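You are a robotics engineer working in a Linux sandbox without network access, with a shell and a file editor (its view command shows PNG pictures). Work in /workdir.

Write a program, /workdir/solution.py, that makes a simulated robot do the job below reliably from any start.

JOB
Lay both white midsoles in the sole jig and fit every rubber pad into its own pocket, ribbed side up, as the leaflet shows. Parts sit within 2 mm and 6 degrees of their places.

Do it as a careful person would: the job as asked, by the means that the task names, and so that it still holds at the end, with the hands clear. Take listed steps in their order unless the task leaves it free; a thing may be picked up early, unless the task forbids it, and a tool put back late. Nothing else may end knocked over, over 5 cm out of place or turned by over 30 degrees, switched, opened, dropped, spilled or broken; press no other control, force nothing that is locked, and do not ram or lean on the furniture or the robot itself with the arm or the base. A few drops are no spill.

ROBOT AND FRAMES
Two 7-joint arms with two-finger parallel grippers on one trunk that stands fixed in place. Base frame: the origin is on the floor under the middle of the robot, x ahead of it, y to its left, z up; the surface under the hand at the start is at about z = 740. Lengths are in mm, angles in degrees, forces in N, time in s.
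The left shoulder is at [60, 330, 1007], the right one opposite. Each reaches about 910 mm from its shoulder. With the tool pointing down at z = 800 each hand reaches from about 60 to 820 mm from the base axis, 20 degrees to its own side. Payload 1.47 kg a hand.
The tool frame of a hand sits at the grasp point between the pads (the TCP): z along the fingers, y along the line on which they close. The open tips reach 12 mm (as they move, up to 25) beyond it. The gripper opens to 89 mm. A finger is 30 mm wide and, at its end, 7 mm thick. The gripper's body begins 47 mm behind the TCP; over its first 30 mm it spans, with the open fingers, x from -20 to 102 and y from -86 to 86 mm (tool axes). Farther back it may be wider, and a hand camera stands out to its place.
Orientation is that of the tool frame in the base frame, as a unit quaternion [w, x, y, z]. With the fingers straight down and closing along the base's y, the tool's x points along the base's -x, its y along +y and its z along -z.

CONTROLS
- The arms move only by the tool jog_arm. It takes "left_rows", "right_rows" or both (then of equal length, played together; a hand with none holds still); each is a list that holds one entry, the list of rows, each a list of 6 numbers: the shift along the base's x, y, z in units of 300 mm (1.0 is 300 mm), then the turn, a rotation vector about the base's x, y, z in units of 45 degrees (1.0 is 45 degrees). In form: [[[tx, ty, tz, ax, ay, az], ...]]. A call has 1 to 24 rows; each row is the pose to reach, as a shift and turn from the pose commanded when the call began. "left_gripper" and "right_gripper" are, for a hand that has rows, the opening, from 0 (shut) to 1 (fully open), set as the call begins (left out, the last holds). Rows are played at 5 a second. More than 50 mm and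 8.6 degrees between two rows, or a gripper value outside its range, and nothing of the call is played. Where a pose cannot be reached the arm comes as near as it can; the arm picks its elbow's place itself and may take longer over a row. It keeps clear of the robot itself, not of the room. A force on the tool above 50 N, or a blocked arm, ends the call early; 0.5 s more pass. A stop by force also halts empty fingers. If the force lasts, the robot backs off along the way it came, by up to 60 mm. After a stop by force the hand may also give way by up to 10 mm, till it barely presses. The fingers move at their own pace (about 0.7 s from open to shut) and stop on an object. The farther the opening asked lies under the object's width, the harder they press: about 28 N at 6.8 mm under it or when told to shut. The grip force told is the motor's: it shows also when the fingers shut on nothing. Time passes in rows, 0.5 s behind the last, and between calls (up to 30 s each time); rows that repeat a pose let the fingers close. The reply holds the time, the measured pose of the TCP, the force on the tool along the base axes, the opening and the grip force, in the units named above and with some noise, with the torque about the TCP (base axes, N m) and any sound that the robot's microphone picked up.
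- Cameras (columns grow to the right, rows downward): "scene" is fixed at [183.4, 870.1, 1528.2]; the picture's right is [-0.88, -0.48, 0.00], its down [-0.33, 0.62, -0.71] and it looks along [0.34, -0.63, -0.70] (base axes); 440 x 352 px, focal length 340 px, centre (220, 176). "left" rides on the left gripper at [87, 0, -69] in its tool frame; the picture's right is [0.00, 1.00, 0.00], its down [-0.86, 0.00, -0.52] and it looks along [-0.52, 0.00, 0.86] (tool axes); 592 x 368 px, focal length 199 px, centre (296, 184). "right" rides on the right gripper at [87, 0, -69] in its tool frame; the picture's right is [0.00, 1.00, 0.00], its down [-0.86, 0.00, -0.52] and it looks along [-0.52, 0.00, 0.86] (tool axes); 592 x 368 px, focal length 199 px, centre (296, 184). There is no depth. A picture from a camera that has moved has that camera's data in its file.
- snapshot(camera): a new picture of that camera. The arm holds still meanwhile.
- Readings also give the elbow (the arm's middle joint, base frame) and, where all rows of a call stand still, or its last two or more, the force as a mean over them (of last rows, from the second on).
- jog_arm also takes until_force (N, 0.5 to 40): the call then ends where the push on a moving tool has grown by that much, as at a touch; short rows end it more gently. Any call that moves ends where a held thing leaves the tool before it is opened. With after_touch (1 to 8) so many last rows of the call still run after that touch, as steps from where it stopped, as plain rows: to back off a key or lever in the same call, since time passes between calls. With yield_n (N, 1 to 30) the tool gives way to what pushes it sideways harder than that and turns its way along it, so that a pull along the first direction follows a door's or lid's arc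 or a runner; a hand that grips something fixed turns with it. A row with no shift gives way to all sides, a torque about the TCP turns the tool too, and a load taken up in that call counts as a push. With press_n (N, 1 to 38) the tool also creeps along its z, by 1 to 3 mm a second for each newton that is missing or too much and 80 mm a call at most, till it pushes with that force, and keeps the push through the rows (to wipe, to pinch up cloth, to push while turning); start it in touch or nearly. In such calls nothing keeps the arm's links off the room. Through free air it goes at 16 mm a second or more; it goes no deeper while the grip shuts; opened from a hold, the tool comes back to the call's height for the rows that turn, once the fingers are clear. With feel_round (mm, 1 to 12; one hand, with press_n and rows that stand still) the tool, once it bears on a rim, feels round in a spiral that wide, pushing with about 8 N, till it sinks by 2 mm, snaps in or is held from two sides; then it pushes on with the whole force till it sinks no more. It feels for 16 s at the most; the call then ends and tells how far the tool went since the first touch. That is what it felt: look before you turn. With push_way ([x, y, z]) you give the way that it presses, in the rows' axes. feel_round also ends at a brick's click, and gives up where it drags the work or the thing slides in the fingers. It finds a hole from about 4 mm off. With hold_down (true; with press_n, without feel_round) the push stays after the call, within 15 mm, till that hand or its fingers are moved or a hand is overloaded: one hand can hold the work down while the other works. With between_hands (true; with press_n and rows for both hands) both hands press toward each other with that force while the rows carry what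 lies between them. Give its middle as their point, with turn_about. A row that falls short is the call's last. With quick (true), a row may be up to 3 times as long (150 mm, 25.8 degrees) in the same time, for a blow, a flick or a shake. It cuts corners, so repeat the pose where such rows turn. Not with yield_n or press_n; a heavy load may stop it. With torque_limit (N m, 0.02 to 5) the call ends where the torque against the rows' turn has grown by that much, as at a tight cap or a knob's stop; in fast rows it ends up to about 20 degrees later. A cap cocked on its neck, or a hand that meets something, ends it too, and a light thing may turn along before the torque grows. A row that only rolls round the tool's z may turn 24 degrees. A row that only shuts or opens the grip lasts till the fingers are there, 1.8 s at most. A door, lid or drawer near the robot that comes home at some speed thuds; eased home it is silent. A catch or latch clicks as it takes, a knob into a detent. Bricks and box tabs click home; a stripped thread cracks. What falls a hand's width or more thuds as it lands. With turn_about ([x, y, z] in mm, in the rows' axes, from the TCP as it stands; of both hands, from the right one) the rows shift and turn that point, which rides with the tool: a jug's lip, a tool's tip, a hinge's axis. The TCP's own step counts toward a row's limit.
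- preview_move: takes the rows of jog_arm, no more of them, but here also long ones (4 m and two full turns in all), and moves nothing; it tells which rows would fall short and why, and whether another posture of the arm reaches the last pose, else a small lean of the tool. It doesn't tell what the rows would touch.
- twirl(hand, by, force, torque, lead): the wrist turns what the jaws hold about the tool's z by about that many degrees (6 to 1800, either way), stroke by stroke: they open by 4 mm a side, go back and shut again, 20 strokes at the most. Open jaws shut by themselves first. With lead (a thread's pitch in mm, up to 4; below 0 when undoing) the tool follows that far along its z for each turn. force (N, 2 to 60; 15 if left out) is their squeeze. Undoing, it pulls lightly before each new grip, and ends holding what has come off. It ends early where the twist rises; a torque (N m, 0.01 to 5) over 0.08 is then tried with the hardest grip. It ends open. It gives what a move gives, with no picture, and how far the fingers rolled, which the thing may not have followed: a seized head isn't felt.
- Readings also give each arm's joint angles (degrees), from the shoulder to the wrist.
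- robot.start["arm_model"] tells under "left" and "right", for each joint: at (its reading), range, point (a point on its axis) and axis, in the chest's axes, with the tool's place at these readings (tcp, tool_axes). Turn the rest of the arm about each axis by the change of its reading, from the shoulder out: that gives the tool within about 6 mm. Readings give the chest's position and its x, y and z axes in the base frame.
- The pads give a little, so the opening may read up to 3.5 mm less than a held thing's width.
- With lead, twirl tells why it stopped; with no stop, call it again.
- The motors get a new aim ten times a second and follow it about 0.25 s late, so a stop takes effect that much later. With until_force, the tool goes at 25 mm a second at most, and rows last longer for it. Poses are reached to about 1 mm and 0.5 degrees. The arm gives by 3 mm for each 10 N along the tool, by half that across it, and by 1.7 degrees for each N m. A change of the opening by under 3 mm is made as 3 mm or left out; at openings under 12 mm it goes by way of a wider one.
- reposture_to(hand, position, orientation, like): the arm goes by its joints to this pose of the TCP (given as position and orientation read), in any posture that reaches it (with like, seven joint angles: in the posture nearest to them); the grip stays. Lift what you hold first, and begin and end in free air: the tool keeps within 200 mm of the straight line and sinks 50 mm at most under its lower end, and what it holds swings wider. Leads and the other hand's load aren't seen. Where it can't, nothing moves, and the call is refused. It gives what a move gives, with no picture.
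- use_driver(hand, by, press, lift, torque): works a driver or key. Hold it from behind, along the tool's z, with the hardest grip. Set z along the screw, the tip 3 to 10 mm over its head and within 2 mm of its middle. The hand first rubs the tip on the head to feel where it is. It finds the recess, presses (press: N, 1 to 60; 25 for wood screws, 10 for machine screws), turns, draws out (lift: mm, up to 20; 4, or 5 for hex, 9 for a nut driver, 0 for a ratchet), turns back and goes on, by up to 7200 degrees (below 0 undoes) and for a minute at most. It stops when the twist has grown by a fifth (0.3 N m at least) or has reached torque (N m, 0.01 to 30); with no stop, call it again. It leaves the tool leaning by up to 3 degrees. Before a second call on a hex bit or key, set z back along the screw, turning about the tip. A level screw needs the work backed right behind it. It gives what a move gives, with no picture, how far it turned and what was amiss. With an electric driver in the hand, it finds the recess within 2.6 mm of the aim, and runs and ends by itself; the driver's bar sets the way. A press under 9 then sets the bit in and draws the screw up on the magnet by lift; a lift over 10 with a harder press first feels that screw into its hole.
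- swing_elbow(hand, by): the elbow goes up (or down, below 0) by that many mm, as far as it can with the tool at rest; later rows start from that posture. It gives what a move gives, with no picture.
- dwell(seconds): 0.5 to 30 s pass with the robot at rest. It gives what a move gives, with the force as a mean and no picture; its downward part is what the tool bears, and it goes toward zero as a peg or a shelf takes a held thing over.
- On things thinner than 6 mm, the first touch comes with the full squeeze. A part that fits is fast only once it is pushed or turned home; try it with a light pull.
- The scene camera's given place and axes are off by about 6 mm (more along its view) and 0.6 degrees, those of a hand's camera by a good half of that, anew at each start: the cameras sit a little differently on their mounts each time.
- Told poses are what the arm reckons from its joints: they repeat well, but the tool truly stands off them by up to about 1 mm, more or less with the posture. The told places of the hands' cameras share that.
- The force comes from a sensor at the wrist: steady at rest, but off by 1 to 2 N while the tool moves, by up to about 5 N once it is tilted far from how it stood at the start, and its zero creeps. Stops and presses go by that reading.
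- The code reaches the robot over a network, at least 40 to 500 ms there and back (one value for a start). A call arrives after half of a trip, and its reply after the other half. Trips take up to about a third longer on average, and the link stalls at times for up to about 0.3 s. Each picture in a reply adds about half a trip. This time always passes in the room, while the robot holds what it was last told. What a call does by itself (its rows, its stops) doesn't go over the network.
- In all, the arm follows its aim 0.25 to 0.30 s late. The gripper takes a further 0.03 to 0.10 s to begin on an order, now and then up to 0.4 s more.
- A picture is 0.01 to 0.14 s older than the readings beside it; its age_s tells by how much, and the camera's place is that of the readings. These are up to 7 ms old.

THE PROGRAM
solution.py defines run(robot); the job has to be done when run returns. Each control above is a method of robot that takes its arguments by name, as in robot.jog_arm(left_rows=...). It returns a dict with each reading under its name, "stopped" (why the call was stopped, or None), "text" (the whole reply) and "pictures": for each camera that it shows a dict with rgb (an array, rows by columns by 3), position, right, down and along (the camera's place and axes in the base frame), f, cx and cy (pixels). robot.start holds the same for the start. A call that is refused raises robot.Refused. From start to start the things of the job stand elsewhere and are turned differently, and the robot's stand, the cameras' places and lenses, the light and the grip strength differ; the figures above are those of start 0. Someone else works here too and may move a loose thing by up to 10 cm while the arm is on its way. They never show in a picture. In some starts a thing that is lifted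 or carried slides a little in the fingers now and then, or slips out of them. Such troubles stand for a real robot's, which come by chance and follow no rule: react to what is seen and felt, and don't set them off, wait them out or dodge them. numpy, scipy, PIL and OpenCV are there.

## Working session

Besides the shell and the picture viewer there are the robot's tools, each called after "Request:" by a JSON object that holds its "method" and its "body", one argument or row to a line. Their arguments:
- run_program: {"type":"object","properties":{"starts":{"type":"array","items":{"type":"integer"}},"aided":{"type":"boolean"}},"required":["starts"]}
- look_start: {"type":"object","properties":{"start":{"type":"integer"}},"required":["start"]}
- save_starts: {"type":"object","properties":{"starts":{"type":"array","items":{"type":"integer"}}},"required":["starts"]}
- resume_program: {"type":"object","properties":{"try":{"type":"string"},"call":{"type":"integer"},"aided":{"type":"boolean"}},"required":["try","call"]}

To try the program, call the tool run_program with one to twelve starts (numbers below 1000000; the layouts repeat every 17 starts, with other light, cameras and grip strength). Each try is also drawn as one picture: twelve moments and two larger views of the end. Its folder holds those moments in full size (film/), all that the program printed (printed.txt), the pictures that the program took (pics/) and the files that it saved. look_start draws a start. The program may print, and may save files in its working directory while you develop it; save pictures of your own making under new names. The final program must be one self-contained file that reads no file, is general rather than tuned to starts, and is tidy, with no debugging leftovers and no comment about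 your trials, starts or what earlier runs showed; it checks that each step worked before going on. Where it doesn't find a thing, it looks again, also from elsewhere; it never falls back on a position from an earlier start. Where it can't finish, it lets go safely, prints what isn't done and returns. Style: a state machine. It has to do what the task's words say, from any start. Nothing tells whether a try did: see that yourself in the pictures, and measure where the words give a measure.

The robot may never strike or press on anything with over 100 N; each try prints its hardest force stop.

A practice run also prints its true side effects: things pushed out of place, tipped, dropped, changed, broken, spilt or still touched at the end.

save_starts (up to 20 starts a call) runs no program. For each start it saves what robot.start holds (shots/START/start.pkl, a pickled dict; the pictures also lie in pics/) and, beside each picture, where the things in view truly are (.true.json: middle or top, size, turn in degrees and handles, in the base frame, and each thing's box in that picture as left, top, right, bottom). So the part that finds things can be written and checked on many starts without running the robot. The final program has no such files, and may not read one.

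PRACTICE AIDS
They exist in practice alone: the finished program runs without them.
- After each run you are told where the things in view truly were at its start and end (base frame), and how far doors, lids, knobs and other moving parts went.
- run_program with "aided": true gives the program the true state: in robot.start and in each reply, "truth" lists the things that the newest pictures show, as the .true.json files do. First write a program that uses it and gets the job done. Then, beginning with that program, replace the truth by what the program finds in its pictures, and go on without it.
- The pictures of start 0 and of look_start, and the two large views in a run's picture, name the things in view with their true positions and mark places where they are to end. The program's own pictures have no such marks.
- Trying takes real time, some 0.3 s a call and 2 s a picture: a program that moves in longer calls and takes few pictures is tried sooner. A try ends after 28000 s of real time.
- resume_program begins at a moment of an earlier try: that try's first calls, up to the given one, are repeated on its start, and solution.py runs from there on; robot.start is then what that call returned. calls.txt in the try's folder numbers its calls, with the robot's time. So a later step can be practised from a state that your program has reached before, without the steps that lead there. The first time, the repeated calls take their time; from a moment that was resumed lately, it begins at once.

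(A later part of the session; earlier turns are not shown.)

```bash
cd /workdir && ls && wc -l src/*.py && cat src/a_model.py
```

```text
avg.py
ba1.py
build.py
colstat.py
core.py
dbg.py
dev.py
exp_rec.py
geo.py
jig_outline.pkl
lg.py
lib0.py
lib1.py
m1.png
m2.png
mounts.pkl
pad_avg.pkl
pics
pins.npy
pockets.pkl
polys.py
runs
shots
sole_avg.npy
solution.py
src
start0
t0.py
t1.py
t10.py
t11.py
t12.py
t13.py
t2.py
t3.py
t4.py
t5.py
t6.py
t7.py
t8.py
t9.py
tab.py
v0.png
v1.png
v2.png
v3.png
v4.png
v5.png
v6.png
v7.png
v8.png
v9.py
viz.py
  245 src/a_model.py
  169 src/b_vision.py
  178 src/c_arm.py
  130 src/d_room.py
  152 src/e_find.py
  119 src/f_plan.py
  531 src/g_job.py
 1524 total
"""Lays both midsoles in the sole jig and fits the twelve rubber pads, in the leaflet's order.

Lengths are in mm, angles in degrees. The place of a thing is [x, y, z of its foot, yaw, tilt about x, tilt about y].
"""
from collections import Counter, namedtuple
from copy import copy
from functools import lru_cache
from itertools import product

import cv2
import numpy as np
from scipy.ndimage import gaussian_filter1d
from scipy.optimize import least_squares
from scipy.spatial.transform import Rotation

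# ---------------------------------------------------------------- the parts

# Seen from above with the toe toward +y; side -1 is the mirror image. Polygons run clockwise.
SOLE = [(4.7, 104.8), (14.7, 102.9), (23.3, 97.4), (30.4, 90.1), (35.3, 81.2), (38.1, 71.4), (39.3, 61.2),
        (39.8, 51.0), (38.8, 40.9), (36.4, 31.0), (32.3, 21.7), (26.7, 13.1), (22.5, 3.8), (20.3, -6.2),
        (18.9, -16.3), (19.3, -26.5), (21.7, -36.4), (23.9, -46.3), (24.9, -56.5), (25.7, -66.7), (25.2, -76.9),
        (22.0, -86.6), (16.6, -95.2), (8.8, -101.8), (-0.9, -104.9), (-10.8, -102.6), (-18.9, -96.4),
        (-24.7, -88.0), (-28.1, -78.4), (-29.3, -68.3), (-29.4, -58.1), (-29.6, -47.9), (-29.7, -37.6),
        (-29.9, -27.4), (-30.3, -17.2), (-31.9, -7.2), (-33.9, 2.8), (-36.4, 12.7), (-38.9, 22.6), (-39.8, 32.8),
        (-39.8, 43.0), (-39.4, 53.2), (-36.8, 63.0), (-32.6, 72.4), (-27.5, 81.2), (-21.1, 89.2), (-13.3, 95.7),
        (-4.9, 101.6)]
POCKETS = {
    'arch': [(-16.12, -41.43), (-22.16, 3.51), (10.72, 3.5), (4.66, -41.37)],
    'heel': [(-9.89, -98.91), (-20.07, -89.35), (-23.66, -71.84), (-22.62, -52.44), (19.23, -52.45),
             (20.18, -71.82), (16.63, -89.36), (6.47, -99.02)],
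    'outer': [(-31.05, 11.21), (-34.96, 26.84), (-35.16, 39.15), (-3.29, 46.93), (-3.25, 18.14)],
    'inner': [(0.88, 19.21), (0.8, 48.11), (34.72, 56.49), (34.05, 41.78), (29.35, 26.34)],
    'toe': [(-29.48, 66.64), (-23.24, 79.29), (-15.99, 87.81), (2.92, 100.08), (8.8, 99.92), (16.58, 96.49),
            (26.33, 87.93), (29.67, 81.21)],
    'flex': [(-35.05, 43.19), (-34.84, 53.26), (-32.25, 61.83), (31.49, 77.7), (34.55, 60.54)]}
GROOVE_AT = {'arch': -2.15, 'heel': -58.45, 'outer': 38.4, 'inner': 46.95, 'toe': 93.15, 'flex': 69.85}
GROOVE_PITCH = 6.0
# Colour as a share of the table's.
COLOURS = {'arch': (0.25, 0.39, 0.71), 'heel': (0.21, 0.21, 0.21), 'outer': (0.52, 0.525, 0.545),
           'inner': (0.97, 0.49, 0.21), 'toe': (0.72, 0.25, 0.23), 'flex': (0.23, 0.52, 0.51)}
# The grip (x, y, line of closing) with which the fingers have room at the part's seat.
SEAT_GRIPS = {'sole': (-4.0, -17.0, 0), 'arch': (-5.7, -19.0, 90), 'heel': (-1.7, -75.7, 90),
              'outer': (-18.3, 29.0, 103.9), 'inner': (16.8, 37.7, 103.9), 'toe': (4.0, 86.5, 103.9),
              'flex': (-0.3, 60.5, 103.9)}
ORDER = ('sole', 'arch', 'heel', 'outer', 'inner', 'toe', 'flex')
JIG_SIZE, JIG_HEIGHT, JIG_BED, PIN_HEIGHT = (230.0, 250.0), 12.0, (-54.24, 1.62), 14.0
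SOLE_HEIGHT, POCKET_DEPTH, PAD_HEIGHT, RIB_HEIGHT, PAD_PLAY, PAD_CORNER = 18.0, 5.0, 10.0, 1.2, 0.55, 1.8
LEAFLET_WIDTH, LEAFLET_DEPTH, LEAFLET_HEIGHT, LEAFLET_LEAN = 420.0, 193.0, 265.0, 63.0
LEAFLET_PATCHES = [[(-92, 35), (-65, 131), (43, 113), (18, 15)], [(79, 15), (79, 120), (174, 120), (174, 15)],
                   [(-190, 168), (-175, 231), (-102, 220), (-119, 156)]]
RED, GREEN, BLUE, GREY = *np.eye(3), np.full(3, 1 / 3)
SIDES, ALIKE = (1, -1), ('arch', 'heel')


def heading(angle):
    return np.array([np.cos(np.radians(angle)), np.sin(np.radians(angle))])


def bearing(vector):
    return np.degrees(np.arctan2(vector[1], vector[0]))


def wrap(angle):
    return (angle + 180) % 360 - 180


def turned(points, angle):
    c, s = heading(angle)
    return np.asarray(points, float) @ np.array([[c, s], [-s, c]])


def at_height(points, z):
    return np.column_stack([points, np.broadcast_to(z, len(points))])


def rotation(vector):
    return cv2.Rodrigues(np.radians(np.array(vector, float)))[0]


def attitude(place):
    return rotation((0, 0, place[3])) @ rotation((place[4], place[5], 0))


def to_world(place, points):
    return np.asarray(points, float) @ attitude(place).T + place[:3]


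def place_from(origin, axes):
    *_, z, w = Rotation.from_matrix(axes).as_quat()
    yaw = wrap(2 * bearing((w, z)))
    return np.r_[origin, yaw, Rotation.from_matrix(rotation((0, 0, -yaw)) @ axes).as_rotvec(degrees=True)[:2]]


def flat_place(xy, z, yaw):
    return np.array([xy[0], xy[1], z, yaw, 0.0, 0.0])


def shifted(place, xy, z):
    """The level place at xy and z in the frame of another."""
    return flat_place(place[:2] + turned(xy, place[3]), place[2] + z, place[3])


def apart(place, other):
    """The level distance and the turn between two places."""
    return np.linalg.norm(place[:2] - other[:2]), abs(wrap(place[3] - other[3]))


def box(half_x, half_y):
    return np.array([(-half_x, -half_y), (-half_x, half_y), (half_x, half_y), (half_x, -half_y)], float)


def mirrored(polygon, side):
    return (np.array(polygon, float) * (side, 1))[::side]


def side_normals(polygon):
    along = np.roll(polygon, -1, 0) - polygon
    return along[:, ::-1] * (-1, 1) / np.linalg.norm(along, axis=1)[:, None]


def grown(polygon, by):
    after = side_normals(polygon)
    before = np.roll(after, 1, 0)
    return polygon + by * (before + after) / (1 + (before * after).sum(1))[:, None]


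def rounded(polygon, radius):
    after = side_normals(polygon)
    points = []
    for centre, first, last in zip(grown(polygon, -radius), np.roll(after, 1, 0), after):
        sweep = wrap(bearing(last) - bearing(first))
        steps = np.linspace(0, sweep, 2 + int(abs(sweep) / 25))
        points += [centre + radius * heading(bearing(first) + step) for step in steps]
    return np.array(points)


def along_outline(polygon, spacing, corner_gap=0.0):
    """Evenly spaced points on a polygon, and their outward normals."""
    ends = np.r_[0, np.cumsum(np.linalg.norm(np.roll(polygon, -1, 0) - polygon, axis=1))]
    way = np.arange(spacing / 2, ends[-1], spacing)
    edge = np.searchsorted(ends, way) - 1
    keep = np.minimum(way - ends[edge], ends[edge + 1] - way) >= corner_gap
    closed = np.vstack([polygon, polygon[:1]])
    points = np.column_stack([np.interp(way, ends, closed[:, k]) for k in (0, 1)])
    return points[keep], side_normals(polygon)[edge[keep]]


def depth_inside(polygon, points):
    """How far each point lies inside the polygon (negative outside)."""
    contour = np.asarray(polygon, np.float32)
    return np.array([cv2.pointPolygonTest(contour, (float(x), float(y)), True) for x, y in points])


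def gap_outside(polygon, points):
    """How far each point keeps off the convex hull of a polygon, at least (negative inside)."""
    hull = cv2.convexHull(np.asarray(polygon, np.float32), clockwise=True)[:, 0].astype(float)
    normals = side_normals(hull)
    return (points[:, :2] @ normals.T - (hull * normals).sum(1)).max(1)


# An edge to be looked for in a picture. look: 'rise' or 'fall' of brightness along the normals, or a 'light' or
# 'dark' line. Where a wall faces the camera, the edge shows at the height `foot`.
Edge = namedtuple('Edge', 'points normals z foot channel look')
Grip = namedtuple('Grip', 'point line width skew')


class Shape:
    """One kind of part, in its own frame: what it looks like and how it is held."""

    def __init__(self, kind, side):
        self.kind, self.side = kind, side
        self.seat = np.zeros(2)
        {'jig': self._jig, 'plate': self._plate, 'sole': self._sole}.get(kind, self._pad)()
        self.radius = np.linalg.norm(self.outline, axis=1).max()

    def _plate(self):
        """The jig as it shows once midsoles cover the lines on it."""
        self.outline, self.height = box(JIG_SIZE[0] / 2, JIG_SIZE[1] / 2), JIG_HEIGHT
        self.rim = Edge(*along_outline(self.outline, 3, 5), JIG_HEIGHT, 0, RED, 'rise')
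        self.edges, self.shades = [self.rim], [(self.outline, -0.5)]

    def _jig(self):
        self._plate()
        self.beds = {side: mirrored(np.add(SOLE, JIG_BED), side) for side in SIDES}
        self.lines = {side: Edge(*along_outline(bed, 2.5), JIG_HEIGHT, JIG_HEIGHT, RED, 'light')
                      for side, bed in self.beds.items()}
        self.edges += self.lines.values()
        self.shades += [(grown(bed, by), by / 1.8) for bed in self.beds.values() for by in (0.9, -0.9)]

    def _sole(self):
        self.outline, self.height = mirrored(SOLE, self.side), SOLE_HEIGHT
        self.seat = np.multiply(JIG_BED, (self.side, 1))
        self.pockets = {kind: mirrored(pocket, self.side) for kind, pocket in POCKETS.items()}
        self.rim = Edge(*along_outline(self.outline, 2.5), SOLE_HEIGHT, SOLE_HEIGHT, BLUE, 'fall')
        self.lips = {kind: Edge(*along_outline(pocket, 2, 1.5), SOLE_HEIGHT, SOLE_HEIGHT, BLUE, 'rise')
                     for kind, pocket in self.pockets.items()}
        self.edges = [self.rim, *self.lips.values()]
        self.shades = [(self.outline, 0.4), *((pocket, -0.2) for pocket in self.pockets.values())]
        self.grips = [self._seat_grip(np.zeros(2))]

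    def _pad(self):
        pocket = mirrored(POCKETS[self.kind], self.side)
        self.seat = (pocket.min(0) + pocket.max(0)) / 2
        self.outline, self.height = rounded(grown(pocket - self.seat, -PAD_PLAY), PAD_CORNER), PAD_HEIGHT
        colour = np.array(COLOURS[self.kind])
        dim, self.vivid = np.eye(3)[[colour.argmin(), colour.argmax()]] if np.ptp(colour) > 0.1 else (1.5 * GREY, GREY)
        self.against_table = dim - 0.5 * self.vivid
        rows = (GROOVE_AT[self.kind] - self.seat[1]) % GROOVE_PITCH + GROOVE_PITCH * np.arange(-5, 5)
        points = np.array(list(product(np.arange(-36.0, 36.0), rows)))
        between_ribs = np.minimum(*[depth_inside(self.outline, points + (0, dy)) for dy in (-2, 2)]) > 1.3
        grooves = points[between_ribs]
        shoulder = PAD_HEIGHT - RIB_HEIGHT
        self.rim = Edge(*along_outline(self.outline, 0.8), shoulder, 0, self.against_table, 'rise')
        middle = PAD_HEIGHT - RIB_HEIGHT / 2
        self.ribs = Edge(grooves, np.tile([0.0, 1.0], (len(grooves), 1)), middle, middle, self.vivid, 'dark')
        self.edges = [self.rim]  # the ribs do not show to a camera that looks along them at a slant
        self.shades = [(point + box(0.5, 0.9), -1.0) for point in grooves]
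        self.grips = [self._seat_grip(self.seat), *(grip for grip in map(self._free_grip, range(0, 180, 6)) if grip.skew < 27)]

    def _seat_grip(self, origin):
        x, y, line = SEAT_GRIPS[self.kind]
        point, line = np.array([x * self.side, y]) - origin, line * self.side
        local = turned(along_outline(self.outline, 0.5)[0] - point, -line)
        across = local[np.abs(local[:, 1]) < 15, 0]
        return Grip(point + heading(line) * (across.min() + across.max()) / 2, line, np.ptp(across), 0.0)

    def _free_grip(self, line):
        """The grip along this line; skew is how far the spots that the jaws meet are from facing each other."""
        across, along = turned(along_outline(self.outline, 0.5)[0], -line).T
        spots = along[across < across.min() + 0.8], along[across > across.max() - 0.8]
        begin, end = max(spot.min() for spot in spots), min(spot.max() for spot in spots)
        point = turned([(across.min() + across.max()) / 2, (begin + end) / 2], line)
        return Grip(point, line, np.ptp(across), max(0.0, bearing((np.ptp(across), begin - end))))

    def footprint(self, place):
        return place[:2] + turned(self.outline, place[3])

    def solid(self, place, foot=0.0):
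        return to_world(place, np.vstack([at_height(self.outline, foot), at_height(self.outline, self.height)]))


@lru_cache(maxsize=None)
def shape_of(kind, side=1):
    return Shape(kind, side)
```

```bash
cd /workdir && cat src/g_job.py
```

```text
# ---------------------------------------------------------------- the job

SURVEY_SPOTS, SURVEY_HEIGHT = ((660, 100), (690, 420), (420, 420), (400, 100)), 295.0
PARKING_SPOT, PARKING_HEIGHT = (480.0, 470.0), 210.0
NUDGES = ((0, 0), (1.3, 0), (-1.3, 0), (0, 1.2), (0, -1.2))
PADS = ORDER[1:]
LIMITS = {'surveys': 8, 'calibrations': 5, 'inspections': 4, 'setbacks': 50, 'goes at one kind of part': 24}


class Setback(Exception):
    """A step has not worked, but the job can go on."""


class GiveUp(Exception):
    """The job cannot be finished."""


class Job:
    """The state machine: each state is a method that returns the next one.

    survey > calibrate > take_stock > choose > locate > approach > grip > carry > aim > insert > check > choose ...
    A part that lies badly for its seat goes from carry to lay_down and is taken up anew. A setback leads to recover.
    When all parts are in, choose > inspect > finish.
    """

    def __init__(self, robot):
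        self.robot, self.room = robot, Room()
        self.arms = [Arm(robot, name) for name in ('left', 'right')]
        self.arm, self.parked, self.uncalibrated = self.arms[0], set(), list(self.arms)
        self.survey_views, self.decoys, self.tries = [], [], Counter()
        self.thing = self.plan = self.load = None
        self.grip_width, self.survey_due = 0.0, True

    def run(self):
        state = self.start
        while state:
            try:
                state = state()
            except (Setback, self.robot.Refused) as trouble:
                print(f'{state.__name__}: {trouble}')
                state = self.recover
            except GiveUp as trouble:
                print(f'Giving up: {trouble}')
                state = self.finish

    def count(self, what, of=None):
        self.tries[what, of] += 1
        if self.tries[what, of] > LIMITS[what]:
            raise GiveUp(f'too many {what}')
        return self.tries[what, of]

    # ------------------------------------------------------------ moving and looking

    @property
    def carried(self):
        return self.load.points if self.load else NO_LOAD

    def move(self, *goals, opening=None):
        why = self.arm.move(*goals, opening=opening)
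        if why:
            raise Setback(f'the {self.arm.name} hand stopped on its way ({why})')

    def rise(self):
        self.move(self.room.lifted(self.arm.aim, self.arm.opening, self.carried))

    def travel(self, goal, opening=None):
        arm = self.arm
        self.parked.discard(arm)
        if arm.swivel > 70 and not arm.wound_up:
            arm.raise_elbow()
        way = self.room.route(arm, goal, max(arm.opening, opening or 0), self.carried)
        if way is None:
            raise Setback(f'no way for the {arm.name} hand')
        self.move(*way, opening=opening)

    def park(self):
        arm = self.arm
        if arm not in self.parked:
            spot = np.r_[np.multiply(PARKING_SPOT, (1, arm.side)), self.room.table + PARKING_HEIGHT]
            turn = np.clip(arm.side * (arm.aim.yaw - arm.outward(spot)), 40, 320)
            self.travel(upright(spot, arm.outward(spot) + arm.side * turn))
            if arm.wound_up:
                arm.reposture()
            self.parked.add(arm)

    def use(self, arm):
        """Makes this the working arm; the other one gets out of its way."""
        for self.arm in sorted(self.arms, key=lambda other: other is arm):
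            if self.arm is not arm or arm.wound_up:
                self.park()

    def look_at(self, target, height, ahead, arms=None, about_yaw=None):
        """A picture of the target by the hand that sees it best."""
        options = []
        for arm in arms or self.arms:
            yaws = arm.outward(target) + arm.side * np.arange(30, 331, 30)
            pose, cost = self.room.sight(arm, target, height, ahead,
                                         [yaw for yaw in yaws if about_yaw is None or abs(wrap(yaw - about_yaw)) < 62])
            options.append((cost + (0 if arm is self.arm else 25), arm, pose))
        _, arm, pose = min(options, key=lambda option: option[0])
        if pose is None:
            raise Setback('no hand can get a view')
        self.use(arm)
        self.travel(pose, FULL_OPENING)
        return arm.look()

    def feel_down(self, pose, beyond, force):
        """Lowers the hand onto something that it should meet at about this pose."""
        if not self.arm.touch(pose.moved(z=-beyond), force):
            raise Setback('nothing was felt where something should be')

    def feel_height(self, xy, z, force):
        """The height of a surface, felt with the shut fingers."""
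        arm = self.arm
        poses = (Pose(np.r_[xy, z], arm.aim.yaw, lean * heading(arm.outward(xy))) for lean in range(0, 31, 3))
        poses = (pose.moved(*(pose.xyz - pose.world((0, 0, tip_length(0))))[:2], pose.overhang(0)) for pose in poses)
        pose = next((pose for pose in poses if workable(self.room, arm, pose, 0)), None)
        if pose is None:
            raise Setback('a surface to be felt is out of reach')
        self.travel(self.room.lifted(pose.moved(z=7), 0), 0)
        self.move(pose.moved(z=7))
        self.feel_down(pose, 8, force)
        height = arm.pose.xyz[2] - arm.pose.overhang(0)
        self.rise()
        return height

    def fit_beds(self, view):
        """The jig's place, by the lines around its empty beds."""
        lines = [shape_of('jig').lines[side] for side in self.room.open_sides('sole')]
        return fit_edges([view], lines, self.room.jig, (3, 3, 0, 2, 0, 0), (6, 3, 1.5))

    def refit_sole(self, view, side):
        """Measures a midsole in the jig anew; tells whether it is still where it was."""
        sole = shape_of('sole', side)
        edges = [sole.rim, *(lip for kind, lip in sole.lips.items() if (kind, side) not in self.room.fitted)]
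        fit = fit_edges([view], edges, self.room.soles[side], (2, 2, 0, 1, 0, 0), (3.5, 2, 1.5))
        if fit.quality > 0.6:
            self.room.soles[side] = fit.place
        return fit.quality > 0.6

    # ------------------------------------------------------------ getting to know the table

    def start(self):
        for self.arm in self.arms:
            self.move(self.arm.aim.at_z(max(self.arm.aim.xyz[2], self.room.table + SURVEY_HEIGHT)))
        return self.survey

    def survey(self):
        """Pictures of the whole table from above, each time from somewhat other spots; finds leaflet and jig."""
        room, again = self.room, self.count('surveys') - 1
        aside = 35 * min(again, 1) * heading(135 * again)
        self.survey_views = []
        for arm in self.arms:
            self.use(arm)
            self.move(arm.aim.at_z(max(arm.aim.xyz[2], room.table + SURVEY_HEIGHT)))
            for spot in np.roll(SURVEY_SPOTS, 1, 0):
                xyz = np.r_[(spot + aside) * (1, arm.side), room.table + SURVEY_HEIGHT]
                self.travel(upright(xyz, arm.outward(xyz) + arm.side * 25), FULL_OPENING)
                self.survey_views.append((arm, arm.look()))
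        self.place_leaflet()
        self.place_jig()
        self.survey_due = False
        return self.calibrate

    def place_leaflet(self):
        place, score = find_leaflet([view for _, view in self.survey_views if view.eye[0] > 480], self.room.table)
        if score > 0.4:
            self.room.leaflet = place

    def place_jig(self):
        room = self.room
        shape, yaws = shape_of('jig'), range(0, 360, 4)
        if room.soles:
            shape, yaws = shape_of('plate'), room.jig[3] + np.arange(-42, 43, 3)
        for _, view in sorted(self.survey_views, key=lambda pair: abs(pair[1].eye[1])):
            fit = find_part(view, shape, sheet_before(view, room.table + JIG_HEIGHT, 2.5), yaws)
            if fit.quality > 0.7 and fit.count > 150:
                room.jig = flat_place(fit.place, room.table, fit.place[3])
                room.soles = {side: room.seat('sole', side) for side in room.soles}
                return
        raise Setback('the jig is not to be seen')

    def calibrate(self):
        """Finds how one hand's camera sits on its mount, with the empty jig as the gauge."""
        if not self.uncalibrated:
            return self.take_stock
        self.count('calibrations')
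        room, arm, jig = self.room, self.uncalibrated[-1], shape_of('jig')
        self.use(arm)
        views, places = [], []
        for turn in (40, 130, 230, 320):
            middle = room.jig[:3] + (0, 0, JIG_HEIGHT)
            pose, _ = room.sight(arm, middle, 190, 60, [arm.outward(middle) + arm.side * turn])
            if pose is not None:
                self.travel(pose, FULL_OPENING)
                views.append(arm.look())
                places.append(fit_edges(views[-1:], jig.edges, room.jig, (9, 9, 6, 4, 0.7, 0.7), (12, 6, 3, 2, 1.5)))
        self.survey_due = True
        if len(views) < 3 or min(fit.quality for fit in places) < 0.7:
            raise Setback('the jig is not where it was seen')
        places = [fit.place for fit in places]
        _, room.jig, gap = calibrate_mount(views, places, room.table)
        if gap > 0.45:
            raise Setback('the pictures of the jig do not agree')
        table = self.feel_height(shifted(room.jig, (0, -17), 0)[:2], room.table + JIG_HEIGHT + 5, 2) - JIG_HEIGHT
        if abs(table - room.table) > 8:
            raise Setback('the jig is not where it was seen')
        room.table = table if len(self.uncalibrated) == 2 else (table + room.table) / 2
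        arm.mount, room.jig, _ = calibrate_mount(views, places, table)
        room.jig[2], self.survey_due = room.table, False
        self.uncalibrated.pop()
        return self.calibrate

    def take_stock(self):
        """Finds the loose midsoles and pads in the survey's pictures."""
        room, views = self.room, [view for _, view in self.survey_views]
        for arm, view in self.survey_views:
            view.eye, view.axes = view.camera(arm.mount)
        self.place_leaflet()
        for view in views:
            room.hide_fitted(view, PADS)
            if room.leaflet is not None:
                view.hide(room.leaflet_solid(), 3)
        room.loose = []
        for side in room.open_sides('sole'):
            fits = (find_part(view, shape_of('sole', side), sheet_before(view, room.table + SOLE_HEIGHT, 2.5),
                              range(0, 360, 5)) for view in sorted(views, key=lambda view: abs(view.eye[1])))
            fit = next((fit for fit in fits if fit.quality > 0.78 and fit.count > 250), None)
            if fit:
                room.loose.append(Thing('sole', flat_place(fit.place, room.table, fit.place[3]), side=side))
        taken = [shape_of('jig').footprint(room.jig), *(thing.footprint for thing in room.loose)]
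        pads = gather_pads([blob for view in views for blob in
                            pad_blobs(view, sheet_before(view, room.table + 6, 2.0), taken)], room.table)
        for pad in pads:
            xy = pad.place[None, :2]
            pad.score *= np.exp(-max(0.0, apart(pad.place, room.jig)[0] - 440) / 45) * (xy[0, 0] > 210)
            pad.score *= 0.3 ** sum(gap_outside(outline, xy)[0] < 12 for outline in taken)
            pad.score *= 0.3 ** sum(kind == pad.kind and apart(place, pad.place)[0] < 25 for kind, place in self.decoys)
        for kind in PADS:
            best = sorted((pad for pad in pads if pad.kind == kind and pad.score > 0.03), key=lambda pad: -pad.score)
            room.loose += best[:len(room.open_sides(kind))]
        return self.choose

    # ------------------------------------------------------------ one part

    def choose(self):
        """Takes the next part in the leaflet's order."""
        if self.survey_due:
            return self.survey
        kind = next((kind for kind in ORDER if self.room.open_sides(kind)), None)
        if kind is None:
            return self.inspect
        things = [thing for thing in self.room.loose if thing.kind == kind]
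        if not things:
            return self.survey
        self.count('goes at one kind of part', kind)
        if self.thing not in things:
            self.thing = things[0]
        return self.locate

    def locate(self):
        """Looks at the part from near by and plans its move."""
        thing = self.thing
        found = self.locate_sole() if thing.kind == 'sole' else self.locate_pad()
        if not found:
            self.decoys.append((thing.kind, thing.place))
            self.survey_due = True
            raise Setback(f'no {thing.kind} where one was expected')
        self.plan = plan_move(self.room, self.arms, thing)
        if self.plan is None:
            self.survey_due = True
            raise Setback(f'no way to take the {thing.kind}')
        return self.gauge_bed if thing.kind == 'sole' and self.plan.side else self.approach

    def gauge_bed(self):
        """Measures a midsole's bed with the hand that will bring it, since the midsole will hide it."""
        hold, seat, room = self.plan.hold, self.plan.goal, self.room
        view = self.look_at(seat[:3], 165, 55, [hold.arm], hold.pose(seat).yaw)
        room.hide_fitted(view, ORDER)
        fit = self.fit_beds(view)
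        if fit.quality < 0.7:
            self.survey_due = True
            raise Setback('the jig is no longer where it was')
        room.jig = fit.place
        return self.approach

    def locate_sole(self):
        thing, top = self.thing, self.thing.place[:3] + (0, 0, SOLE_HEIGHT)
        fit = find_part(self.look_at(top, 170, 65), thing.shape, Sheet(top, 220, top[2], 2.0), range(0, 360, 5))
        if fit.quality > 0.78:
            thing.place = flat_place(fit.place, self.room.table, fit.place[3])
        return fit.quality > 0.78

    def locate_pad(self):
        """Tells which of the pair it is and which way it points, from more than one side if that is a close call."""
        thing, room = self.thing, self.room
        misfits, fits, yaw = Counter(), {}, None
        for _ in range(3):
            view = self.look_at(thing.place[:3] + (0, 0, PAD_HEIGHT), 120, 20, about_yaw=yaw)
            room.hide_fitted(view, PADS)
            readings, ribs = identify_pad(view, thing.kind, thing.place[:2], thing.place[2])
            if ribs < 0.015 or readings[0][1].quality < 0.6:
                break
            yaw = self.arm.aim.yaw + 135
            for side, fit in readings:
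                key = next((key for key in fits if key[0] == side and abs(wrap(key[1] - fit.place[3])) < 90),
                           (side, fit.place[3]))
                misfits[key] += fit.misfit
                fits[key] = min(fit, fits.get(key, fit), key=lambda one: one.misfit)
            first, second = sorted(misfits.values())[:2]
            if second - first > 0.09:
                break
        sides = room.open_sides(thing.kind) if thing.kind not in ALIKE else SIDES
        key = min((key for key in fits if key[0] in sides), key=misfits.get, default=None)
        if key is None or fits[key].quality < 0.65:
            return False
        thing.side, thing.place = key[0], fits[key].place
        for other in room.loose:
            if other.side is None and apart(other.place, thing.place)[0] < 95:
                (side, fit), *_ = identify_pad(view, other.kind, other.place[:2], other.place[2])[0]
                if fit.quality > 0.8 and fit.count > 120:
                    other.side, other.place = side, fit.place
        return True

    def approach(self):
        """Brings the open fingers over the part and makes sure that it is still there."""
        thing, hold = self.thing, self.plan.hold
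        self.use(hold.arm)
        self.travel(self.room.lifted(hold.pose(thing.place).moved(z=20), hold.opening), hold.opening)
        view = self.arm.look()
        self.room.hide_fitted(view, PADS)
        fit = fit_edges([view], thing.shape.edges, thing.place, (2, 2, 0, 2, 0, 0), (3.5, 2, 1.2))
        shift, turn = apart(fit.place, thing.place)
        if fit.quality < 0.55 or shift > 4 or turn > 6:
            raise Setback(f'the {thing.kind} is no longer where it was')
        thing.place = fit.place
        return self.grip

    def grip(self):
        """Feels for the table beside the part, shuts the fingers at the right height and sees how the part sits."""
        thing, hold, arm = self.thing, self.plan.hold, self.arm
        thing.failed_grips[hold.grip.line] += 1
        pose = hold.pose(thing.place)
        down = pose.at_z(thing.place[2] + pose.overhang(arm.opening))
        self.move(self.room.lifted(pose, arm.opening), down.moved(z=thing.shape.height + 4))
        arm.touch(down.moved(z=-3), 2)
        ground = arm.pose.xyz[2] - arm.pose.overhang(arm.opening)
        if ground > thing.place[2] + thing.shape.height - 3.5:
            raise Setback(f'the fingers have no room beside the {thing.kind}')
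        place = flat_place(thing.place, ground if abs(ground - thing.place[2]) < 2.5 else thing.place[2], thing.place[3])
        pose = hold.pose(place)
        self.move(pose.at_z(max(pose.xyz[2], ground + pose.overhang(hold.grip.width) + 0.5)))
        arm.set_opening(0)
        self.grip_width = arm.opening
        seating = self.plan.side is not None
        if abs(self.grip_width + 1.5 - hold.grip.width) > (2.5 if seating else 0.4 * hold.grip.width):
            self.let_go()
            raise Setback(f'the {thing.kind} is not between the fingers as it should be')
        across = heading(arm.pose.yaw + 90)
        place[:2] += across * (across @ (arm.pose.xyz - pose.xyz)[:2])
        if seating:
            fit = fit_edges([arm.look()], thing.shape.edges, place, (1.5, 1.5, 0, 2, 0, 0), (2.5, 1.5, 1))
            if fit.quality < 0.5:
                self.let_go()
                raise Setback(f'the {thing.kind} does not show between the fingers')
            place = fit.place
        self.load = Load(thing.shape, place, arm.pose)
        thing.failed_grips.clear()
        return self.carry

    def let_go(self):
        self.arm.set_opening(max(self.arm.opening + 7, self.plan.hold.opening if self.load is None else 0))
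        self.load = None
        self.rise()

    def check_grip(self):
        if abs(self.arm.opening - self.grip_width) > (2 if self.plan.side is not None else 0.5 * self.grip_width):
            raise Setback(f'the grip on the {self.thing.kind} has changed')

    def putting_pose(self, place):
        pose, _ = putting_pose(self.room, self.arm, self.load, place, self.arm.opening)
        if pose is None:
            raise Setback(f'the place for the {self.thing.kind} is out of reach')
        return pose

    def carry(self):
        self.rise()
        self.check_grip()
        goal = self.plan.goal if self.plan.side is None else self.room.seat(self.thing.kind, self.plan.side)
        self.travel(self.room.lifted(self.putting_pose(goal), self.arm.opening, self.carried))
        self.check_grip()
        return self.lay_down if self.plan.side is None else self.aim

    def lay_down(self):
        """Puts the part on the table."""
        thing, arm, goal = self.thing, self.arm, self.plan.goal
        pose = self.putting_pose(goal)
        self.move(pose.moved(z=SOLE_HEIGHT + 4))
        arm.touch(pose.moved(z=-6), 3)
        place = self.load.place(arm.pose)
        if place[2] > self.room.table + 6.5:
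            self.room.blocked_spots.append(goal[:2])
            raise Setback('something lies in the way')
        self.check_grip()
        thing.place = flat_place(place, self.room.table, place[3])
        self.let_go()
        return self.choose

    def aim(self):
        """Sees the part in the fingers and its seat below it in one picture."""
        thing, arm, room = self.thing, self.arm, self.room
        view, place = arm.look(), self.load.place(arm.pose)
        fit = fit_edges([view], thing.shape.edges, place, (2, 2, 0, 2, 0, 0), (2.5, 1.5, 1))
        shift, turn = apart(fit.place, place)
        if fit.quality < 0.4 or shift > 1.0 or turn > 2.5:
            raise Setback(f'the {thing.kind} has slid in the fingers')
        view.hide(thing.shape.solid(place))
        room.hide_fitted(view, PADS)
        if room.soles:
            unmoved = self.refit_sole(view, -self.plan.side if thing.kind == 'sole' else self.plan.side)
        else:
            fit = self.fit_beds(view)
            unmoved = fit.quality > 0.6 and apart(fit.place, room.jig)[0] < 3
        if not unmoved:
            self.survey_due = True
            raise Setback('the jig is no longer where it was')
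        return self.insert

    def insert(self):
        """Lowers the part until it meets something; if that is too high up, tries again a little to the side."""
        thing, arm = self.thing, self.arm
        seat = self.room.seat(thing.kind, self.plan.side)
        pose = self.putting_pose(seat)
        corner = seat[2] - pose.world(self.carried)[:, 2].min()
        entry = corner + (PIN_HEIGHT if thing.kind == 'sole' else POCKET_DEPTH)
        under_fingers = {'sole': 0.0, 'flex': PAD_HEIGHT}.get(thing.kind, POCKET_DEPTH)
        home = max(corner, seat[2] + under_fingers - pose.xyz[2] + pose.overhang(arm.opening + 1.5))
        for nudge in NUDGES:
            at = pose.moved(*turned(nudge, pose.yaw))
            self.move(arm.aim.at_z(max(arm.aim.xyz[2], at.xyz[2] + entry + 3)), at.moved(z=entry + 3))
            self.feel_down(at, 4, 5)
            self.check_grip()
            if arm.pose.xyz[2] - pose.xyz[2] < home + min(2.2, (entry - home) / 2):
                thing.place = self.load.place(arm.pose)
                self.let_go()
                return self.check
        raise Setback(f'the {thing.kind} does not go into its seat')

    def check(self):
        """Sees whether the part lies in its seat."""
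        thing, room, side = self.thing, self.room, self.plan.side
        if thing.kind == 'sole':
            room.soles[side] = room.seat('sole', side)
        room.fitted.add((thing.kind, side))
        room.loose.remove(thing)
        if thing.kind == 'flex':
            self.press(thing.kind, side)
        self.move(self.arm.aim.moved(z=15), opening=70)
        self.verify(self.arm.look(), thing.kind, side)
        print(f'{thing.kind} {side:+d} is in')
        return self.choose

    def press(self, kind, side):
        """Presses on a pad; tells whether its top lies as low as it should."""
        seat = self.room.seat(kind, side)
        point = shifted(seat, shape_of(kind, side).grips[0].point, PAD_HEIGHT)
        return self.feel_height(point[:2], point[2], 8) < point[2] + 1.5

    def verify(self, view, kind, side):
        room, shape = self.room, shape_of(kind, side)
        bare = copy(view)
        room.hide_fitted(bare, PADS)
        seen = self.refit_sole(bare, side)
        if kind == 'sole':
            place = room.soles[side]
        else:
            room.hide_fitted(view, PADS, but=(kind, side))
            fit = fit_edges([view], [shape.rim._replace(foot=POCKET_DEPTH)], room.seat(kind, side),
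                            (2, 2, 0, 3, 0, 0), (2.5, 1.5, 1))
            place, seen = fit.place, seen and fit.quality > 0.5
        shift, turn = apart(place, room.seat(kind, side))
        print('   verify', kind, side, seen, round(shift, 2), round(turn, 1))

    # ------------------------------------------------------------ trouble, and the end

    def recover(self):
        """Gets the hand up, and whatever it holds back onto the table."""
        self.count('setbacks')
        arm, thing = self.arm, self.thing
        if self.load:
            arm.set_opening(0)
            place = self.load.place(arm.pose)
            if arm.opening < 6:
                thing.place, self.load = flat_place(place, self.room.table, place[3]), None
        self.rise()
        if not self.load:
            return self.choose
        self.grip_width = arm.opening
        goal = shifting_goal(self.room, self.plan.hold, place, thing)
        if goal is None:
            raise GiveUp(f'no free place for the {thing.kind}')
        self.plan = Plan(self.plan.hold, goal, None)
        return self.carry

    def inspect(self):
        """Looks over both soles from above."""
        self.count('inspections')
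        for side in SIDES:
            view = self.look_at(self.room.soles[side][:3] + (0, 0, SOLE_HEIGHT), 150, 55)
            for kind in ORDER:
                self.verify(copy(view), kind, side)
        return self.finish

    def finish(self):
        """Lets go of anything held, parks both hands and tells what is left undone."""
        for self.arm in (self.arm, *self.arms):
            try:
                if self.load:
                    self.arm.touch(self.arm.aim.at_z(self.room.table), 3)
                    self.let_go()
                self.park()
            except (Setback, self.robot.Refused) as trouble:
                print(f'finish: {trouble}')
        undone = [f'{kind} {side:+d}' for kind in ORDER for side in self.room.open_sides(kind)]
        print('Not done: ' + ', '.join(undone) if undone else 'All parts are in their places.')


def run(robot):
    Job(robot).run()
```

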